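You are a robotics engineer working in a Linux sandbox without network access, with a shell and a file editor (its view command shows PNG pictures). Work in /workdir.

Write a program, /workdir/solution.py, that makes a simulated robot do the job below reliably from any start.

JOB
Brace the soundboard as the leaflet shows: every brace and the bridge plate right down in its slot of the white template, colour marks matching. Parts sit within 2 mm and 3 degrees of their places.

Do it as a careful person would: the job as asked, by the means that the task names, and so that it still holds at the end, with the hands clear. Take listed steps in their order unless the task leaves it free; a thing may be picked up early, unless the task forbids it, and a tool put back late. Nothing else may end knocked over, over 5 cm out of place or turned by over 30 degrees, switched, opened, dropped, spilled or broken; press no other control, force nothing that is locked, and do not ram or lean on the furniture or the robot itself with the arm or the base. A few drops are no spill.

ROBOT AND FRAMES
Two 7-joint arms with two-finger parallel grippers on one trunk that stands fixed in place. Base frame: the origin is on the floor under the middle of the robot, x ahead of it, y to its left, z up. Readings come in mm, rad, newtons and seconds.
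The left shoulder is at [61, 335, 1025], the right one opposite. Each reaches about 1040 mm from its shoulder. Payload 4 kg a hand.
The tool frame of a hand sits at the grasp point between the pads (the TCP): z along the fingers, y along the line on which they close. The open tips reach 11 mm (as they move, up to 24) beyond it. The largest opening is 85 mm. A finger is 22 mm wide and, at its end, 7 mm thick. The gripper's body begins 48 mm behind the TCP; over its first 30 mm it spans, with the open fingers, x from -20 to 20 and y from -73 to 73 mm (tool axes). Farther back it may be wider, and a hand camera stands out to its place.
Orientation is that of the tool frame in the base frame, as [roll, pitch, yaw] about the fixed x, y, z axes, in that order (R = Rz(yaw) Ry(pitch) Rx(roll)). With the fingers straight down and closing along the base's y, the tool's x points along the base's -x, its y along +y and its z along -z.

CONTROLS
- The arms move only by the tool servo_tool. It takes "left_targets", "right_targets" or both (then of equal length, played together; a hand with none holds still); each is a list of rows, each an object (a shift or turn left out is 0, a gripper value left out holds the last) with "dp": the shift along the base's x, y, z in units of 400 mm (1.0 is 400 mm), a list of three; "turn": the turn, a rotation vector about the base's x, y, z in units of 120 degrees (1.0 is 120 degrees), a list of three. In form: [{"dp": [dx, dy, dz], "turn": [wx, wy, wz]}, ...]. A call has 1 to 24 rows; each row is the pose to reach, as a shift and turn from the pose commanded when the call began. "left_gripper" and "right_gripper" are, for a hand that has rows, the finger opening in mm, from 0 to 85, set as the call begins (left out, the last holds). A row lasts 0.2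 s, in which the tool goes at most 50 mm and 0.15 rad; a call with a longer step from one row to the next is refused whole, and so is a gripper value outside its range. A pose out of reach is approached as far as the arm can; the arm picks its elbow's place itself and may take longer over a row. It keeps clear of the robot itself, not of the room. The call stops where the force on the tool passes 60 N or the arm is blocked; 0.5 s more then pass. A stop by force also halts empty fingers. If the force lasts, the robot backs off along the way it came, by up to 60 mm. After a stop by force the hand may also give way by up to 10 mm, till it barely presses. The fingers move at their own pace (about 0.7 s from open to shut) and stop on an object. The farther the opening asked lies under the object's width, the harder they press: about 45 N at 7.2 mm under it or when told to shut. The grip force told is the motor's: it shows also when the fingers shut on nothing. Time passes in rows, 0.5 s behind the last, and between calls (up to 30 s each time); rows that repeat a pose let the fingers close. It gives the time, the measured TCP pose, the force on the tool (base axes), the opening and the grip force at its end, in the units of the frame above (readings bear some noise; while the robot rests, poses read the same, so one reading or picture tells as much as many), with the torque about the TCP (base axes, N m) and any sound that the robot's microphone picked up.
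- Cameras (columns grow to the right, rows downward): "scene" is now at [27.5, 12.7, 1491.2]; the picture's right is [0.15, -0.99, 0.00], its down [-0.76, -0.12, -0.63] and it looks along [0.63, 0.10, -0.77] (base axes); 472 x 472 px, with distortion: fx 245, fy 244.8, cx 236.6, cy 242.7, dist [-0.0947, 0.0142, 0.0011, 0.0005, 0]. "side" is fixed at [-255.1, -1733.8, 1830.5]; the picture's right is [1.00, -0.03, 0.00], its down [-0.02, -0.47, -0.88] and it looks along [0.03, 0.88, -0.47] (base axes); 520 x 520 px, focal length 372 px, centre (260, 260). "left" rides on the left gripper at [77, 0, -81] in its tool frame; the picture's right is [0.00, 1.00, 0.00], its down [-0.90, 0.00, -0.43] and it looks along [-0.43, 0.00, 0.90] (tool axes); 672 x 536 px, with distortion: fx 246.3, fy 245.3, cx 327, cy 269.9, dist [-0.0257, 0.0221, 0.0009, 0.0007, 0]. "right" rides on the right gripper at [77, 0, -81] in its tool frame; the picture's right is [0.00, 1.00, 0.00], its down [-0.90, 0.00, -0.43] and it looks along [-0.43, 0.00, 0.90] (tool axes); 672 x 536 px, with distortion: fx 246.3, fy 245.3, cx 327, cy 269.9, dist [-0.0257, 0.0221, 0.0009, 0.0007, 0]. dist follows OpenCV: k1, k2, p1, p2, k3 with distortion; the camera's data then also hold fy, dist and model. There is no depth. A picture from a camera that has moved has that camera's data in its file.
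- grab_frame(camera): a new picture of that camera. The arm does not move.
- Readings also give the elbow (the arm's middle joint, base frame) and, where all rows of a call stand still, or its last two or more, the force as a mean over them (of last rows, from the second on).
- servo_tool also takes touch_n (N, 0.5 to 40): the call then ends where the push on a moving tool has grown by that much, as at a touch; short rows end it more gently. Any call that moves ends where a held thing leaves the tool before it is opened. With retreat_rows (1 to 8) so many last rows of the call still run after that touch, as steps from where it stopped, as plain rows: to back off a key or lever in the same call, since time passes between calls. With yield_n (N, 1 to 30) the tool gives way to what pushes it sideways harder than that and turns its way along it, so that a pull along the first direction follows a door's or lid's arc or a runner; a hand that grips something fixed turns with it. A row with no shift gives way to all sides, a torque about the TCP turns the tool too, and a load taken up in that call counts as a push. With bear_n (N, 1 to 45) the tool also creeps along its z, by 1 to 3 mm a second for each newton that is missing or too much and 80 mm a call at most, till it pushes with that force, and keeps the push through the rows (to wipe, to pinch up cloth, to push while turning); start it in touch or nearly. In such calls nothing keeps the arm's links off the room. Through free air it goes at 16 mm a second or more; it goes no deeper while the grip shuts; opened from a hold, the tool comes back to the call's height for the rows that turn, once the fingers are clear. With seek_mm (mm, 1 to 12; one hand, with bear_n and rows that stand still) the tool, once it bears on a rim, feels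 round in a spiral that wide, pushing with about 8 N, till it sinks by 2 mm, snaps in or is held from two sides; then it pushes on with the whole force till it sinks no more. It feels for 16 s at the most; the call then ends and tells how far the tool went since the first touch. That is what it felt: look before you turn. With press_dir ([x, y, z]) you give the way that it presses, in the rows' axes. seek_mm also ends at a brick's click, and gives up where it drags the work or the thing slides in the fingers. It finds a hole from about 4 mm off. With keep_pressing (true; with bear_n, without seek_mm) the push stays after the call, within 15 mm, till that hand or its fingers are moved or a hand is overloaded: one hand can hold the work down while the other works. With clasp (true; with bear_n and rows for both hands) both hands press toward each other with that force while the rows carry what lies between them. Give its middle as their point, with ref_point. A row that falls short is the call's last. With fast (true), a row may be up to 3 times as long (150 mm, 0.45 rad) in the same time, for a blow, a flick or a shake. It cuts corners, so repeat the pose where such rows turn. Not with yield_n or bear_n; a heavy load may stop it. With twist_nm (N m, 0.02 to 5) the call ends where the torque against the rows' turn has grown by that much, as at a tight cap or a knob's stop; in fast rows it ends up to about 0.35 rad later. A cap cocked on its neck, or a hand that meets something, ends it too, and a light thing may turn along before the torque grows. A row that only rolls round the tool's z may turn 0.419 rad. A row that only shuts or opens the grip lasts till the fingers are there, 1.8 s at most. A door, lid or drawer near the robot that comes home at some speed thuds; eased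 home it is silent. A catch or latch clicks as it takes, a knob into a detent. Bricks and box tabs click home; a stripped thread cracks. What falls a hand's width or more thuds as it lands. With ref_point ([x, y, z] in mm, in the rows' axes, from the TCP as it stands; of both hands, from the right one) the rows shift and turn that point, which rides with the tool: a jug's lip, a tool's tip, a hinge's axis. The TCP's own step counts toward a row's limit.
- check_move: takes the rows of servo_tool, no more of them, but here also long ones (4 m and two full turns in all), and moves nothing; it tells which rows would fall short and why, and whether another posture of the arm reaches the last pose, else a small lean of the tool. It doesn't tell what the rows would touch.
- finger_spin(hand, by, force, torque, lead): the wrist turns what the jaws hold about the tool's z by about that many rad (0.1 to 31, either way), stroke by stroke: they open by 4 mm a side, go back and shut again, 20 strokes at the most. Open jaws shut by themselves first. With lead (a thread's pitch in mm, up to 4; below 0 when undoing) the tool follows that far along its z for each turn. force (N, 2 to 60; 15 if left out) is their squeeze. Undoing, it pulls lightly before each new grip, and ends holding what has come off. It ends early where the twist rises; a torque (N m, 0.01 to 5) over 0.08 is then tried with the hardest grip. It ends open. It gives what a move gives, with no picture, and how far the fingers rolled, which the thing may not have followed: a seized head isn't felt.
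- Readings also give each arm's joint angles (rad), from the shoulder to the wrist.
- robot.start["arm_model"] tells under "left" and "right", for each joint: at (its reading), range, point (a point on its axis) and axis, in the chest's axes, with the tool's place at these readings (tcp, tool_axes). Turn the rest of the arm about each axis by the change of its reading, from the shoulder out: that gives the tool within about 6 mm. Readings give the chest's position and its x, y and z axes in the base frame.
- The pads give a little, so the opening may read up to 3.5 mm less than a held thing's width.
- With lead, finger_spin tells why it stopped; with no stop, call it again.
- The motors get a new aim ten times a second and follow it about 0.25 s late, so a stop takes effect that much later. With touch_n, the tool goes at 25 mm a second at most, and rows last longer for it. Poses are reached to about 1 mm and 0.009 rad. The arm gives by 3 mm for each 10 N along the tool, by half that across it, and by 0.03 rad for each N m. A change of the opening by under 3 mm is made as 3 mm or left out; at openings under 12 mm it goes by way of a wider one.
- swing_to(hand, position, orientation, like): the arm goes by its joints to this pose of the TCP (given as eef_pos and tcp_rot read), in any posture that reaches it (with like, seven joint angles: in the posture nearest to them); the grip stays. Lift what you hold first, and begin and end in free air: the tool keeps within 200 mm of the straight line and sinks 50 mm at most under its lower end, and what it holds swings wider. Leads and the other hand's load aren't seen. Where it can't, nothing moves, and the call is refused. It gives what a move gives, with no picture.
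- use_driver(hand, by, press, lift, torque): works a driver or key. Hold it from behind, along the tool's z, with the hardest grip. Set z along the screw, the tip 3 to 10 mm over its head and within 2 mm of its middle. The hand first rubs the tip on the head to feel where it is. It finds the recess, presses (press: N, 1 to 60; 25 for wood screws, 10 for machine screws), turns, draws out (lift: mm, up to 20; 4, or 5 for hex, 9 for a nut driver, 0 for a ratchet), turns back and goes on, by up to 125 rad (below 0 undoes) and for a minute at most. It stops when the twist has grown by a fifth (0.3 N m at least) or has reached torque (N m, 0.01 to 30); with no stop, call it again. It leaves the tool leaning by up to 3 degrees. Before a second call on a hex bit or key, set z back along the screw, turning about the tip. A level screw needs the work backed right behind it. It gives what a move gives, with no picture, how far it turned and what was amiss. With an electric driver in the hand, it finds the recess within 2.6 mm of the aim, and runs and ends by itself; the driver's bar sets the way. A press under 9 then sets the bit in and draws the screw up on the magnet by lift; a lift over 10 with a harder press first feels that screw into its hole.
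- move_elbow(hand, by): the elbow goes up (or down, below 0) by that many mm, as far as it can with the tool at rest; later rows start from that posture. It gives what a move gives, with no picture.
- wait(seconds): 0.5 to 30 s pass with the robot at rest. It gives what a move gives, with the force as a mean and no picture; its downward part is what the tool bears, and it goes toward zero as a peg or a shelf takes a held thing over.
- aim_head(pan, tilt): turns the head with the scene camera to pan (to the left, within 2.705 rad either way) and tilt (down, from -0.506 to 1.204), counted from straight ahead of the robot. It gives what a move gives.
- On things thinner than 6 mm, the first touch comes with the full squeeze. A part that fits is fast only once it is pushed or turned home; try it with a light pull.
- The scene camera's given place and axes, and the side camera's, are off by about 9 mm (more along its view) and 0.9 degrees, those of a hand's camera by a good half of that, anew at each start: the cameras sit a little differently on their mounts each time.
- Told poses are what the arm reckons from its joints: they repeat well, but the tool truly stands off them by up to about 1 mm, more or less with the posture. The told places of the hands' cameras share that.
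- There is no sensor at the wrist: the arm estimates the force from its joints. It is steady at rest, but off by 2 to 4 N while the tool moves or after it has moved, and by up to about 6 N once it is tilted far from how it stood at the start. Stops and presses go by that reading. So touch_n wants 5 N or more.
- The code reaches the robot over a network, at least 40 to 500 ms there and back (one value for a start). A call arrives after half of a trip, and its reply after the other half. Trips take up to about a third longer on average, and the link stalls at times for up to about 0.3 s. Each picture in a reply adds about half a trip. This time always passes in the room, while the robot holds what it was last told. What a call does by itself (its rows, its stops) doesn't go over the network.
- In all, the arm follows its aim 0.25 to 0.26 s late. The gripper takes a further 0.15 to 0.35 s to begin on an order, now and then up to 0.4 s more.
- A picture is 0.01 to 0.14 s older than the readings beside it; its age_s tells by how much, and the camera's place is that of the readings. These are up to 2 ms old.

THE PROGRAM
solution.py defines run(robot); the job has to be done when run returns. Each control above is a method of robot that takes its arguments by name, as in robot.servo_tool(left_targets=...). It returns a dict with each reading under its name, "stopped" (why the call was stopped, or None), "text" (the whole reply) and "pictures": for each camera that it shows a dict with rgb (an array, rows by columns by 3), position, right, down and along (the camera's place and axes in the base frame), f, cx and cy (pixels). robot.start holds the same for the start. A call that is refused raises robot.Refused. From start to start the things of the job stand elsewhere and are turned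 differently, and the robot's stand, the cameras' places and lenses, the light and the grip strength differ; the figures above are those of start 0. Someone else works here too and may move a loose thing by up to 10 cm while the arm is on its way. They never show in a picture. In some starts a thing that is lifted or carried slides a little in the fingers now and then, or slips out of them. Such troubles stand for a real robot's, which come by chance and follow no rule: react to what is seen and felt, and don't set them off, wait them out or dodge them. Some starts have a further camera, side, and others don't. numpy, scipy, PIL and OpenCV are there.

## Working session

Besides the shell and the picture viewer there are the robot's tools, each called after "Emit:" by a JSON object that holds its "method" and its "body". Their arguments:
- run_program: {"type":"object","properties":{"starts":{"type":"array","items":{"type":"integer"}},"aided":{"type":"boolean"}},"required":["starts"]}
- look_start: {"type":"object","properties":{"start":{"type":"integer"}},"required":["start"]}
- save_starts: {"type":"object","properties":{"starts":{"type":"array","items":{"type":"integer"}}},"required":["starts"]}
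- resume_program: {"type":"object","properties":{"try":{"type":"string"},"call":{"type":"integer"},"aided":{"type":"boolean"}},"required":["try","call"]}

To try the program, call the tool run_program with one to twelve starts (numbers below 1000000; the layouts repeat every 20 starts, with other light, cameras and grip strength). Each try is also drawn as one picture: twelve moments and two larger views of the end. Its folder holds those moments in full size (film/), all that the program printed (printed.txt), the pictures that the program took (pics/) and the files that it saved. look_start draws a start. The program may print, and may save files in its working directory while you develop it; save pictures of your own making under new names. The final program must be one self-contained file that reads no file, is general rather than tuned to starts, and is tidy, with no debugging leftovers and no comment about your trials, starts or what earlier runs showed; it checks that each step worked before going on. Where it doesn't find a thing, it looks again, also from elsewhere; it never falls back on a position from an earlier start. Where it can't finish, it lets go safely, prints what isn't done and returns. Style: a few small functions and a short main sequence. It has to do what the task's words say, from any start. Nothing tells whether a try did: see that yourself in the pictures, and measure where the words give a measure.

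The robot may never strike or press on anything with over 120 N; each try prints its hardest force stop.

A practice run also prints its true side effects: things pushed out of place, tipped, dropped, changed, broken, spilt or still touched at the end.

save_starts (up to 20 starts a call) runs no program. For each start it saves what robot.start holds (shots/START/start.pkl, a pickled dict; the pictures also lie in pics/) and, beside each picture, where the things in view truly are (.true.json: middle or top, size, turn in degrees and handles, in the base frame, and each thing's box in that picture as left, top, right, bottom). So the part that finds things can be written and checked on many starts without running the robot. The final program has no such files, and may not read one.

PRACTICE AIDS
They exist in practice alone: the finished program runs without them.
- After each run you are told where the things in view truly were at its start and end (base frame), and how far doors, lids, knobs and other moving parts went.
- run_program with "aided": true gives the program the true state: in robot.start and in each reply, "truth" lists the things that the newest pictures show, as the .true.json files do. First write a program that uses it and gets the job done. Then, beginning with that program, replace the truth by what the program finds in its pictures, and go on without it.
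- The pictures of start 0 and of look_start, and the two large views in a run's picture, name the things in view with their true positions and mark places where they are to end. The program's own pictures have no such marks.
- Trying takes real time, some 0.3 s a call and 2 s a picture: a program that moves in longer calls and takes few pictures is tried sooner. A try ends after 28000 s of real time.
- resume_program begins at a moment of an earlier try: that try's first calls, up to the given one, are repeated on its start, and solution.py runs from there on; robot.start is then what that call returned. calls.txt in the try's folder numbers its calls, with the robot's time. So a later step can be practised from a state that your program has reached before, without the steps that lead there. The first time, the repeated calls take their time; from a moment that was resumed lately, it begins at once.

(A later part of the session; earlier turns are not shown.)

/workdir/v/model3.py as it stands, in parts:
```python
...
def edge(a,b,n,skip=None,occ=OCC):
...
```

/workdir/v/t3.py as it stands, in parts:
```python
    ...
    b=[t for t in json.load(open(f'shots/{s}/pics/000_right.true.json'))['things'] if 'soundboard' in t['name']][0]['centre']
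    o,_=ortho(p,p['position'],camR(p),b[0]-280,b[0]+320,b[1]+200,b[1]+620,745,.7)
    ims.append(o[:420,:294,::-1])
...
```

```bash
cd /workdir; mkdir -p src; { cat <<'E'
"""Brace a guitar soundboard: every brace and the bridge plate goes into its slot of the white template.

Lengths are in mm and angles in rad. A pose is a 4x4 matrix. The board's frame lies in the template's top, where
the two cross slots meet, with x toward the neck. A part's frame lies in the middle of its foot, with x along it.
"""
import cv2
import numpy as np
from scipy import ndimage
from scipy.optimize import least_squares
from scipy.spatial.transform import Rotation

# The template's rim and windows: halves of symmetric outlines, outlines with a mirror twin, and single ones.
E
cat v/outline.txt; } > src/00_head.py
cat > src/10_geometry.py <<'E'

SLOT_DEPTH = 4.0
BOARD_HEIGHT = 27.0
FINGER_TIP = 24.0
WRIST = 309.5
REACH = 715.0
UP = np.array([0.0, 0.0, 1.0])
DOWN = np.diag([-1.0, 1.0, -1.0, 1.0])

# Weights of red, green and blue under which a thing is brighter than what lies around it.
WHITE, WOOD, DARK, GREEN = (0, 0, 1), (0.5, 0.5, -1.6), (0, -1, 0), (0, 1, 0)


class Trouble(Exception):
    """A step did not work."""


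# ---------------------------------------------------------------- geometry

def rigid(rotation, position):
    pose = np.eye(4)
    pose[:3, :3], pose[:3, 3] = rotation.as_matrix(), position
    return pose


def at(x=0.0, y=0.0, z=0.0, yaw=0.0, pitch=0.0, roll=0.0):
    return rigid(Rotation.from_euler("ZYX", [yaw, pitch, roll]), (x, y, z))


def nudge(six):
    return rigid(Rotation.from_rotvec(six[3:6]), six[:3])


def moved(pose, points):
    return np.asarray(points, float) @ pose[:3, :3].T + pose[:3, 3]


def raised(pose, height):
    return at(z=height) @ pose


def inverse(pose):
    return np.linalg.inv(pose)


def heading(pose):
    return np.arctan2(-pose[0, 1], pose[1, 1])


def wrapped(angle):
    return (angle + np.pi) % (2 * np.pi) - np.pi


def unit(vectors):
    return vectors / np.maximum(np.linalg.norm(vectors, axis=-1, keepdims=True), 1e-9)


def edge_samples(start, end, outward, tint, spacing):
    """Rows of point, tangent, outward direction and colour weights along one edge."""
    start, end = np.asarray(start, float), np.asarray(end, float)
    length = np.linalg.norm(end - start)
    count = max(1, int(np.ceil(length / spacing)))
    points = start + (end - start) * ((np.arange(count) + 0.5) / count)[:, None]
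    return np.stack([points] + [np.tile(row, (count, 1)) for row in (unit(end - start), outward, tint)], axis=1)


# ---------------------------------------------------------------- the template and the parts

def read_outlines(text):
    return [np.array([pair.split(",") for pair in outline.split()], float) for outline in text.split(";")]


def mirrored(outline):
    return outline[::-1] * (1, -1)


class Template:
    """The white template's outlines, each with the white on its left."""

    def __init__(self):
        self.outlines = [np.vstack([half, mirrored(half)[1:-1]]) for half in read_outlines(HALVED)]
        self.outlines += read_outlines(PAIRED) + [mirrored(one) for one in read_outlines(PAIRED)]
        self.outlines += read_outlines(SINGLE)
        self.rim = self.outlines[0]
        corners = [np.c_[outline, np.zeros(len(outline))] for outline in self.outlines]
        self.samples = np.vstack([edge_samples(a, b, unit(np.cross(b - a, UP)), WHITE, 3.0)
                                  for ring in corners for a, b in zip(ring, np.roll(ring, -1, axis=0))])

    def edges(self, eye):
        return self.samples

    def drawing(self, yaw, scale, half):
        """How bright the board is from above: table 0, wood 0.5, template 1."""
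        image = np.zeros((2 * half + 1, 2 * half + 1), np.float32)
        slots = [moved(slot, part.footprint)[:, :2] for part, slot in JOB]
        for index, outline in enumerate(self.outlines + slots):
            corners = outline @ at(yaw=yaw)[:2, :2].T * scale + half
            cv2.fillPoly(image, [np.int32(corners * 16)], 0.5 if index else 1.0, shift=4)
        return cv2.GaussianBlur(image, (0, 0), 1.0)


class Part:
    """A convex prism: `ring` is one end face, counterclockwise about `sweep`, which leads to the other."""

    def __init__(self, name, ring, sweep, tint, mark=None, lines=()):
        self.name, self.tint, self.mark, self.lines = name, tint, mark, lines
        ring, sweep = np.array(ring, float), np.array(sweep, float)
        self.corners = np.vstack([ring, ring + sweep])
        self.length, self.width, self.height = np.ptp(self.corners, axis=0)
        self.footprint = self.corners[self.corners[:, 2] == 0]
        self.footprint = self.footprint[np.argsort(np.arctan2(self.footprint[:, 1], self.footprint[:, 0]))]
        after, axis = np.roll(ring, -1, axis=0), unit(sweep)
        sides = unit(np.cross(after - ring, axis))
        self.creases = []
        for index, (a, b, side) in enumerate(zip(ring, after, sides)):
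            self.creases += [(a, b, side, -axis), (a + sweep, b + sweep, side, axis),
                             (a, a + sweep, side, sides[index - 1])]

    def edges(self, eye):
        """The outline as seen from `eye`, and the lines across the top that a mark or notch makes."""
        rows = [edge_samples(a, b, one + other, self.tint, min(3.0, np.linalg.norm(b - a) / 6))
                for a, b, one, other in self.creases if ((eye - a) @ one > 0) != ((eye - a) @ other > 0)]
        for x, toward in self.lines:
            rows.append(edge_samples((x, -2.5, self.height), (x, 2.5, self.height), (toward, 0, 0), GREEN, 1.0))
        return np.vstack(rows)


def brace(name, length, width, height, flat, toe, **features):
    """A brace with a flat top of that length, tapering to `toe` mm high at its ends."""
    profile = [(-length, 0), (-length, toe), (-flat, height), (flat, height), (length, toe), (length, 0)]
    return Part(name, [(x / 2, -width / 2, z) for x, z in profile], (0, width, 0), WOOD, **features)


def slot(x, y, degrees):
    return at(x, y, -SLOT_DEPTH, np.radians(degrees))


PLATE = Part("bridge plate", [(-58, 14, 0), (-29.5, -14, 0), (29.5, -14, 0), (58, 14, 0)], (0, 0, 3), DARK)
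RED = brace("red cross brace", 290, 8, 15, 200, 5, mark="red")
BLUE = brace("blue cross brace", 290, 8, 15, 200, 5, mark="blue")
THICK = brace("thick upper brace", 180, 12, 16, 110, 5)
LONG_BAR = brace("long tone bar", 168, 7, 13, 100, 5)
SHORT_BAR = brace("short tone bar", 132, 7, 13, 80, 5)
SHORT = brace("short brace", 48, 6, 11, 24, 5)

# The leaflet's order. Colour marks lie on a part's -x side; so does the board's middle for the short braces.
JOB = [(PLATE, slot(-53.9, 0, 90)), (RED, slot(-20.4, -21.85, 47)), (BLUE, slot(-20.4, 21.85, -47)),
       (THICK, slot(140.15, 0, 90)), (LONG_BAR, slot(-110.3, 14.9, -74.5)), (SHORT_BAR, slot(-144.2, -27.5, -66.4)),
       (SHORT, slot(-46.75, 106.85, 43)), (SHORT, slot(-12.75, 70.95, 43)), (SHORT, slot(102.6, 49.55, -22.8)),
       (SHORT, slot(-46.75, -106.85, -43)), (SHORT, slot(-12.75, -70.95, -43)), (SHORT, slot(102.6, -49.55, 22.8))]
TEMPLATE = Template()
E
cat > src/20_vision.py <<'E'


# ---------------------------------------------------------------- seeing

class View:
    """One picture of a hand camera, with the camera's and the hand's pose."""

    def __init__(self, picture, mount, tool, gap):
        self.rgb = picture["rgb"].astype(np.float32)
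        axes = np.column_stack([picture["right"], picture["down"], picture["along"]])
        self.told = rigid(Rotation.from_matrix(axes), picture["position"])
        self.camera = self.told @ mount
        self.focal = np.array([picture["f"], picture.get("fy", picture["f"])])
        self.centre = np.array([picture["cx"], picture["cy"]])
        self.lens = picture.get("dist", np.zeros(5))
        self.tool, self.gap = tool, gap

    def pixels(self, points):
        local = (points - self.camera[:3, 3]) @ self.camera[:3, :3]
        depth = np.maximum(local[..., 2], 0.3 * np.linalg.norm(local, axis=-1))
        x, y = local[..., 0] / depth, local[..., 1] / depth
        k1, k2, p1, p2, k3 = self.lens
        r2 = x * x + y * y
        radial = 1 + r2 * (k1 + r2 * (k2 + r2 * k3))
        bent = [x * radial + 2 * p1 * x * y + p2 * (r2 + 2 * x * x), y * radial + 2 * p2 * x * y + p1 * (r2 + 2 * y * y)]
        return np.stack(bent, axis=-1) * self.focal + self.centre

    def shows(self, pixels):
        """Whether these pixels lie inside the picture and off the gripper."""
        offset = pixels - self.pixels(moved(self.tool, (11, 0, FINGER_TIP)))
        aside, below = np.abs(offset[..., 0]), offset[..., 1]
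        gripper = (below > -5) & (aside < 1.15 * self.gap + 45 + 1.2 * below)
        between = (aside < 0.8 * self.gap) & (below < 125)
        inside = ((pixels > 5) & (pixels < np.array(self.rgb.shape[1::-1]) - 6)).all(axis=-1)
        return inside & (between | ~gripper)

    def colours(self, pixels):
        return cv2.remap(self.rgb, pixels.astype(np.float32), None, cv2.INTER_CUBIC, borderMode=cv2.BORDER_REPLICATE)

    def from_above(self, middle, half, scale):
        """The level plane through `middle` as an image (x to the right, y down), its points and what of it is seen."""
        steps = np.arange(-int(half * scale), int(half * scale) + 1) / scale
        points = np.stack(np.meshgrid(steps, steps, [0.0]), axis=-1)[:, :, 0] + middle
        pixels = self.pixels(points)
        return self.colours(pixels), points, self.shows(pixels)

    def find_edges(self, thing, pose, reach):
        """The thing's edge points in sight, the nearby pixels where the picture has an edge, and its normals."""
        samples = thing.edges(moved(inverse(pose), self.camera[:3, 3]))
        samples = samples[self.shows(self.pixels(moved(pose, samples[:, 0])))]
        if not len(samples):
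            return np.zeros((0, 3)), np.zeros((0, 2)), np.zeros((0, 2)), np.zeros(0)
        points, tangents, outward, tints = samples.transpose(1, 0, 2)
        pixels = self.pixels(moved(pose, points))
        along = unit(self.pixels(moved(pose, points + 0.1 * tangents)) - pixels)
        normals = along[:, ::-1] * (1, -1)
        normals *= np.sign(((self.pixels(moved(pose, points + 0.1 * outward)) - pixels) * normals).sum(1))[:, None]
        steps = np.arange(-reach - 2, reach + 2.01, 0.25)
        line = pixels[:, None] + normals[:, None] * steps[:, None]
        profile = sum(self.colours(line + side * along[:, None]) for side in (-1, 0, 1)) / 3
        slope = -4 * ndimage.gaussian_filter1d(np.einsum("nsc,nc->ns", profile, tints), 3, axis=1, order=1)
        peaks = (slope >= np.roll(slope, 1, 1)) & (slope > np.roll(slope, -1, 1)) & (np.abs(steps) <= reach)
        best = (peaks * slope * np.exp(-0.7 * (steps / reach) ** 2)).argmax(axis=1).clip(1, len(steps) - 2)
        rows = np.arange(len(best))
        before, top, after = (slope[rows, best + k] for k in (-1, 0, 1))
        offsets = steps[best] + 0.125 * (before - after) / np.minimum(before - 2 * top + after, -1e-6)
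        weights = np.clip((top - 4) / 10, 0, 1) * peaks[rows, best]
        return points, pixels + normals * np.where(weights > 0, offsets, 0)[:, None], normals, weights


def fit(thing, pose, views, spread, reaches=(8, 5, 3, 2, 2)):
    """The pose at which the thing's edges best meet the pictures', and the share of them that do.

    `spread` tells how far the given pose may be off: along and about the thing's own axes.
    """
    six, spread = np.zeros(6), np.array(spread, float)
    tiny = np.diag([1e-3] * 3 + [1e-5] * 3)
    for reach in reaches:
        found = [(view, *view.find_edges(thing, pose @ nudge(six), reach)) for view in views]
        trust = np.concatenate([one[4] for one in found])

        def misses(six):
            return np.concatenate([((view.pixels(moved(pose @ nudge(six), points)) - pixels) * normals).sum(1)
                                   for view, points, pixels, normals, _ in found])

        for _ in range(4):
            miss = misses(six)
            slopes = np.column_stack([(misses(six + step) - miss) / step.sum() for step in tiny])
            weights = trust / (1 + (miss / (0.25 * reach)) ** 2) / (0.35 * reach) ** 2
            stiffness = slopes.T @ (slopes * weights[:, None]) + np.diag(spread ** -2)
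            six = six - np.linalg.solve(stiffness, slopes.T @ (weights * miss) + six / spread ** 2)
    met = (np.abs(misses(six)) < 1) & (trust > 0.2)
    return pose @ nudge(six), met.sum() / max(len(met), 20)


def search_board(view, height):
    """Where the board looks to be in this picture, or None."""
    scale, half, best = 0.3, 68, (0.55, None)
    image, points, seen = view.from_above(np.r_[view.tool[:2, 3], height], 600, scale)
    image = cv2.GaussianBlur(image.min(axis=2), (0, 0), 1.0)
    image[~seen] = image[seen].mean()
    for yaw in np.radians(np.arange(0, 360, 3)):
        match = cv2.matchTemplate(image, TEMPLATE.drawing(yaw, scale, half), cv2.TM_CCOEFF_NORMED)
        _, score, _, (column, row) = cv2.minMaxLoc(match)
        if score > best[0]:
            best = score, at(*points[row + half, column + half], yaw)
    return best[1]


def see_board(view, guess, spread=(8, 8, 8, 0.02, 0.02, 0.04)):
    """The board's pose as this picture shows it, or None."""
    pose, share = fit(TEMPLATE, guess, [view], spread)
    if share < 0.55:
        guess = search_board(view, guess[2, 3])
        if guess is not None:
            pose, share = fit(TEMPLATE, guess, [view], (15, 15, 30, 0.02, 0.02, 0.06), (8, 8, 6, 5, 3, 2, 2))
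    return pose if share >= 0.55 else None


def solve_mount(views, boards, touch_height):
    """The camera's true place on the hand, from the board as seen in several views and its height as felt."""
    def misses(twelve):
        mount, board, rows = nudge(twelve[:6]), boards[0] @ nudge(twelve[6:]), []
        for view, seen in zip(views, boards):
            patch = moved(inverse(seen), view.camera[:3, 3]) * (1, 1, 0) + [(70, 70, 0), (70, -70, 0), (-90, 0, 0)]
            rows += [moved(view.told @ mount @ inverse(view.camera) @ seen, patch) - moved(board, patch)]
        felt = moved(inverse(views[-1].told @ mount @ inverse(views[-1].camera) @ boards[-1]),
                     np.r_[views[-1].tool[:2, 3], touch_height])[2]
        return np.r_[np.ravel(rows), 10 * felt, 100 * board[2, :2]]

    twelve = least_squares(misses, np.zeros(12), x_scale=[1, 1, 1, 0.005, 0.005, 0.005] * 2).x
    return nudge(twelve[:6]), boards[0] @ nudge(twelve[6:]), misses(twelve).std()
E
cat src/00_head.py src/10_geometry.py src/20_vision.py > lib.py
cat > v/t4.py <<'E'
import sys,pickle,time; sys.path.insert(0,'.')
from lib import *
np.set_printoptions(precision=3,suppress=True,linewidth=200)
S=pickle.load(open('runs/004_start7/shots.pkl','rb')); S5=pickle.load(open('runs/005_start7/shots.pkl','rb'))
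def mk(s,m=np.eye(4)): return View(s['pic'],m,rigid(Rotation.from_matrix(s['R']),s['p']),s['gap'])
if __name__=='__main__':
  for k in range(20):
    st=pickle.load(open(f'shots/{k}/start.pkl','rb'))
    v=View(st['pictures']['right'],np.eye(4),rigid(Rotation.from_euler('xyz',st['right_tcp_rot']),st['right_eef_pos']),85)
    t=time.time(); g=search_board(v,767); 
    if g is None: print(k,None); continue
    p,sh=fit(TEMPLATE,g,[v],(15,15,30,.02,.02,.06),(8,8,6,5,3,2,2)); print(k,g[:3,3],p[:3,3],np.degrees(heading(p)).round(1),round(sh,2),round(time.time()-t,1))
  B0=at(552,-17,767,-np.pi/2)
  for sel in ([0,7,14,21],[7,14,21,9,19],list(range(28))):
    V=[mk(S[i]) for i in sel]+[mk(S5[0])]; Bs=[see_board(v,B0) for v in V]
    k=[i for i in range(len(V)) if Bs[i] is not None]; print(len(k),len(V))
    m,b,e=solve_mount([V[i] for i in k],[Bs[i] for i in k],791.2-24); print(m[:3,3],Rotation.from_matrix(m[:3,:3]).as_rotvec()*200,b[:3,3],b[2,:2],heading(b),e)
  pickle.dump((m,b),open('v/mountR.pkl','wb'))
  for i in range(0,39,2):
    p,sh=fit(TEMPLATE,b,[mk(S[i],m)],(8,8,8,.02,.02,.04)); d=inverse(b)@p; print(i,round(sh,2),d[:3,3],Rotation.from_matrix(d[:3,:3]).as_rotvec()*1000)
E
python3 v/t4.py
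```

```text
0 [592.767  76.367 767.   ] [596.674  76.193 762.835] -90.1 1.0 0.3
1 [450.667  83.733 767.   ] [449.63   81.503 768.996] -90.2 1.0 0.3
2 [505.2   -65.567 767.   ] [506.757 -65.983 766.57 ] -90.2 1.0 0.3
3 [449.633  86.133 767.   ] [452.679  87.093 764.893] -89.9 1.0 0.3
4 [591.567  27.767 767.   ] [601.035  29.355 756.002] -89.6 0.97 0.3
5 [443.6    76.533 767.   ] [446.821  76.697 762.783] -90.4 1.0 0.3
6 [605.2    22.367 767.   ] [603.716  23.616 769.423] -90.5 0.99 0.3
7 [543.067 -24.067 767.   ] [546.37  -22.716 760.912] -89.7 1.0 0.3
8 [544.933 -18.367 767.   ] [546.394 -22.06  770.121] -90.3 1.0 0.3
9 [500.267  28.567 767.   ] [505.357  30.841 761.503] -90.0 1.0 0.3
10 [566.3    95.167 767.   ] [569.825  99.911 752.741] 126.5 0.17 0.3
11 [548.033  80.933 767.   ] [548.778  80.211 765.002] -90.2 1.0 0.3
12 [596.6    78.467 767.   ] [600.731  80.111 766.463] -90.1 0.96 0.3
13 [398.167 129.7   767.   ] [397.02  128.803 769.614] -90.3 1.0 0.3
14 [550.133  77.167 767.   ] [553.33   77.508 763.445] -90.2 0.85 0.3
15 [499.567 -16.8   767.   ] [508.212 -15.238 753.838] -89.5 1.0 0.3
16 [506.6    34.333 767.   ] [503.501  32.942 773.832] -90.0 1.0 0.3
17 [501.667 -13.167 767.   ] [499.923 -15.956 776.552] -89.4 1.0 0.3
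18 [544.267 -10.5   767.   ] [545.34  -13.949 772.345] -90.2 1.0 0.3
19 [502.367 -13.333 767.   ] [502.961 -15.314 767.479] -89.9 1.0 0.3
5 5
[ 3.906  4.861 -3.396] [-1.656  0.667  0.585] [552.423 -17.373 767.024] [-0.002  0.002] -1.5678849533402512 0.09540839447051223
5 6
[ 4.161  4.692 -3.43 ] [-1.76   0.402  0.747] [552.412 -17.302 766.99 ] [-0.003  0.002] -1.5690570725136856 0.1285696183164473
21 29
[ 3.862  4.646 -3.468] [-1.732  0.441  1.191] [552.284 -17.258 766.909] [-0.002  0.002] -1.571109294869721 0.1720635509887867
0 1.0 [ 0.172 -0.077  0.199] [1.146 0.829 0.132]
2 0.99 [ 0.287  0.299 -0.363] [ 1.714 -0.143 -0.229]
4 0.99 [ 0.241  0.068 -0.019] [ 0.584 -0.608  0.302]
6 1.0 [-0.26   0.069 -0.147] [ 0.112 -0.735  0.124]
8 1.0 [0.204 0.043 0.38 ] [ 2.028 -0.494 -0.009]
10 0.97 [-0.119 -0.064 -0.022] [-0.634  0.362 -0.644]
12 1.0 [-0.338 -0.229  0.248] [ 1.183 -1.177  1.202]
14 1.0 [-0.009  0.183  0.121] [-0.059  0.266 -0.5  ]
16 1.0 [ 0.115  0.128 -0.133] [-0.532 -0.125 -0.727]
18 1.0 [-0.211 -0.03   0.281] [-0.965 -0.896  0.856]
20 1.0 [ 0.126  0.177 -0.015] [ 1.686 -1.923 -0.469]
22 1.0 [ 0.035 -0.001  0.055] [ 3.27   0.57  -0.592]
24 0.99 [-0.078 -0.145 -0.029] [-1.655  0.764 -0.311]
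26 1.0 [-0.101 -0.208 -0.161] [ 0.074  1.628 -0.145]
28 0.98 [0.266 0.017 0.456] [-0.089 -0.616  0.373]
30 1.0 [ 0.212 -0.079 -0.03 ] [-0.652  0.179  0.862]
32 0.99 [0.171 0.028 0.385] [ 0.247 -0.123  0.217]
34 0.99 [0.164 0.042 0.391] [ 0.21  -0.226  0.244]
36 0.99 [0.165 0.044 0.392] [ 0.258 -0.294  0.274]
38 0.99 [0.167 0.038 0.401] [ 0.218 -0.221  0.223]
```

```bash
cd /workdir; cat > v/t5.py <<'E'
import sys; sys.path.insert(0,'v')
from t4 import *
from scipy.optimize import minimize
m,b=pickle.load(open('v/mountR.pkl','rb'))
def joint(make,par,pose,V):
    par=np.array(par,float)
    for it in range(5):
        th=make(*par); pose,sh=fit(th,pose,V,(5,5,1,.003,.003,.05),(6,4,3,2) if it==0 else (2,))
        F=[(v,*v.find_edges(th,pose,3 if it<2 else 2)) for v in V]
        def warp(P,q):   # move points with the shape
            t2=make(*q); xs=np.unique(th.corners[:,0]); xs2=np.unique(t2.corners[:,0])
            x=np.interp(P[:,0],xs,xs2); y=P[:,1]*t2.width/th.width
            if th.name=='p': return np.c_[P[:,0]+np.sign(P[:,0])*np.minimum(abs(P[:,0])/25,1)*np.interp(P[:,1],[-14,14],[q[2]-par[2],q[0]-par[0]]),y,P[:,2]]
            h=lambda p:np.interp(abs(P[:,0]),[par[3]/2,par[0]/2],[p[2],p[4]])
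            return np.c_[x,y,P[:,2]*h(q)/h(par)]
        def f(x): return np.r_[np.concatenate([((v.pixels(moved(pose@nudge(x[:6]),warp(P,par+x[6:])))-u)*n).sum(1)*w for v,P,u,n,w in F]),x[3:5]*300,x[6:]*.02]
        r=least_squares(f,np.zeros(6+len(par)),loss='soft_l1',f_scale=.3); par+=r.x[6:]; pose=pose@nudge(r.x[:6])
    print(par,pose[:3,3],np.degrees(heading(pose)).round(2),round(sh,2),np.median(abs(r.fun)).round(2)); return make(*par),pose
def draw(v,th,pose,s=3):
    P,u,n,w=v.find_edges(th,pose,2); q=v.pixels(moved(pose,P)); im=cv2.resize(v.rgb.astype(np.uint8)[...,::-1],None,fx=s,fy=s,interpolation=cv2.INTER_CUBIC)
    for a,ww in zip(q,w): cv2.circle(im,tuple(np.int32((a+.5)*s-.5+.5)),1,(0,255,0) if ww>.2 else (0,0,255),-1)
    lo=np.int32(np.maximum(q.min(0)-12,0)*s); hi=np.int32((q.max(0)+12)*s); return im[lo[1]:hi[1],lo[0]:hi[0]]
def sheet(ims,fn,W=1400):
    rows=[];x=0;cur=[]
    for i in ims:
        i=i[:,:W]
        if x+i.shape[1]>W: rows.append(cur);cur=[];x=0
        cur.append(i);x+=i.shape[1]
    rows.append(cur); out=[]
    for r in rows:
        R=np.zeros((max(i.shape[0] for i in r),W,3),np.uint8);x=0
        for i in r: R[:i.shape[0],x:x+i.shape[1]]=i;x+=i.shape[1]
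        out.append(R)
    cv2.imwrite(fn,np.vstack(out))
if __name__=='__main__':
    V=[mk(s,m) for s in S[:32]+S[39:49]]; bm=lambda *p:brace('b',*p); r=np.radians; ims=[]
    def near(p,d=260): return [v for v in V if np.linalg.norm(v.camera[:3,3]-p[:3,3])<d]
    for par,p in (((290,8,15,200,5),at(612,-254,740,r(3))),((180,12,16,110,5),at(462,-314,740,r(2))),((48,6,11,24,5),at(671,-377,740,r(1))),((48,6,11,24,5),at(507,-356,740,r(-12))),((48,6,11,24,5),at(397,-358,740,r(-51))),((290,8,15,200,5),at(569,243,740,r(4))),((132,7,13,80,5),at(515,330,740,r(161))),((168,7,13,100,5),at(511,390,740,r(168)))):
        th,pose=joint(bm,par,p,near(p,300 if p[1,3]<300 else 420))
        if par[0]==48 and p[0,3]>600: ims+=[draw(V[i],th,pose,5) for i in (-1,-2,-3,-4,-5,-9)]
    pm=lambda a,w,c:Part('p',[(-a,w/2,0),(-c,-w/2,0),(c,-w/2,0),(a,w/2,0)],(0,0,3),DARK)
    th,pose=joint(pm,(58,28,29.5),at(770,-369,757,r(83)),V[-4:]); ims+=[draw(v,th,pose) for v in V[-4:]]
    sheet(ims,'v/a.png')
E
python3 v/t5.py
```

```text
[289.757   8.693  14.346 202.786   4.934] [ 612.496 -253.798  740.726] 2.48 0.81 0.32
[179.909  12.452  15.531  92.712   5.343] [ 462.006 -313.233  740.334] 1.57 0.98 0.22
[47.476  7.021 10.879 21.22   5.609] [ 671.233 -376.85   740.263] 0.7 0.93 0.33
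[47.552  6.61  11.172 20.268  5.81 ] [ 507.    -356.     739.932] -11.54 0.94 0.24
[47.992  6.905 10.492 18.452  5.583] [ 397.283 -357.566  739.69 ] -50.73 0.94 0.19
[288.66    9.019  13.785 193.041   4.353] [569.346 243.656 740.274] 3.48 0.93 0.3
[128.288   7.413  12.169  55.584   4.784] [517.357 328.666 741.129] 161.68 0.98 0.18
[168.093   8.933  12.526  99.912   4.512] [517.02  400.082 735.05 ] 168.36 0.96 0.04
[58.139 28.109 29.06 ] [ 770.628 -368.348  756.715] 83.23 0.38 0.0
```

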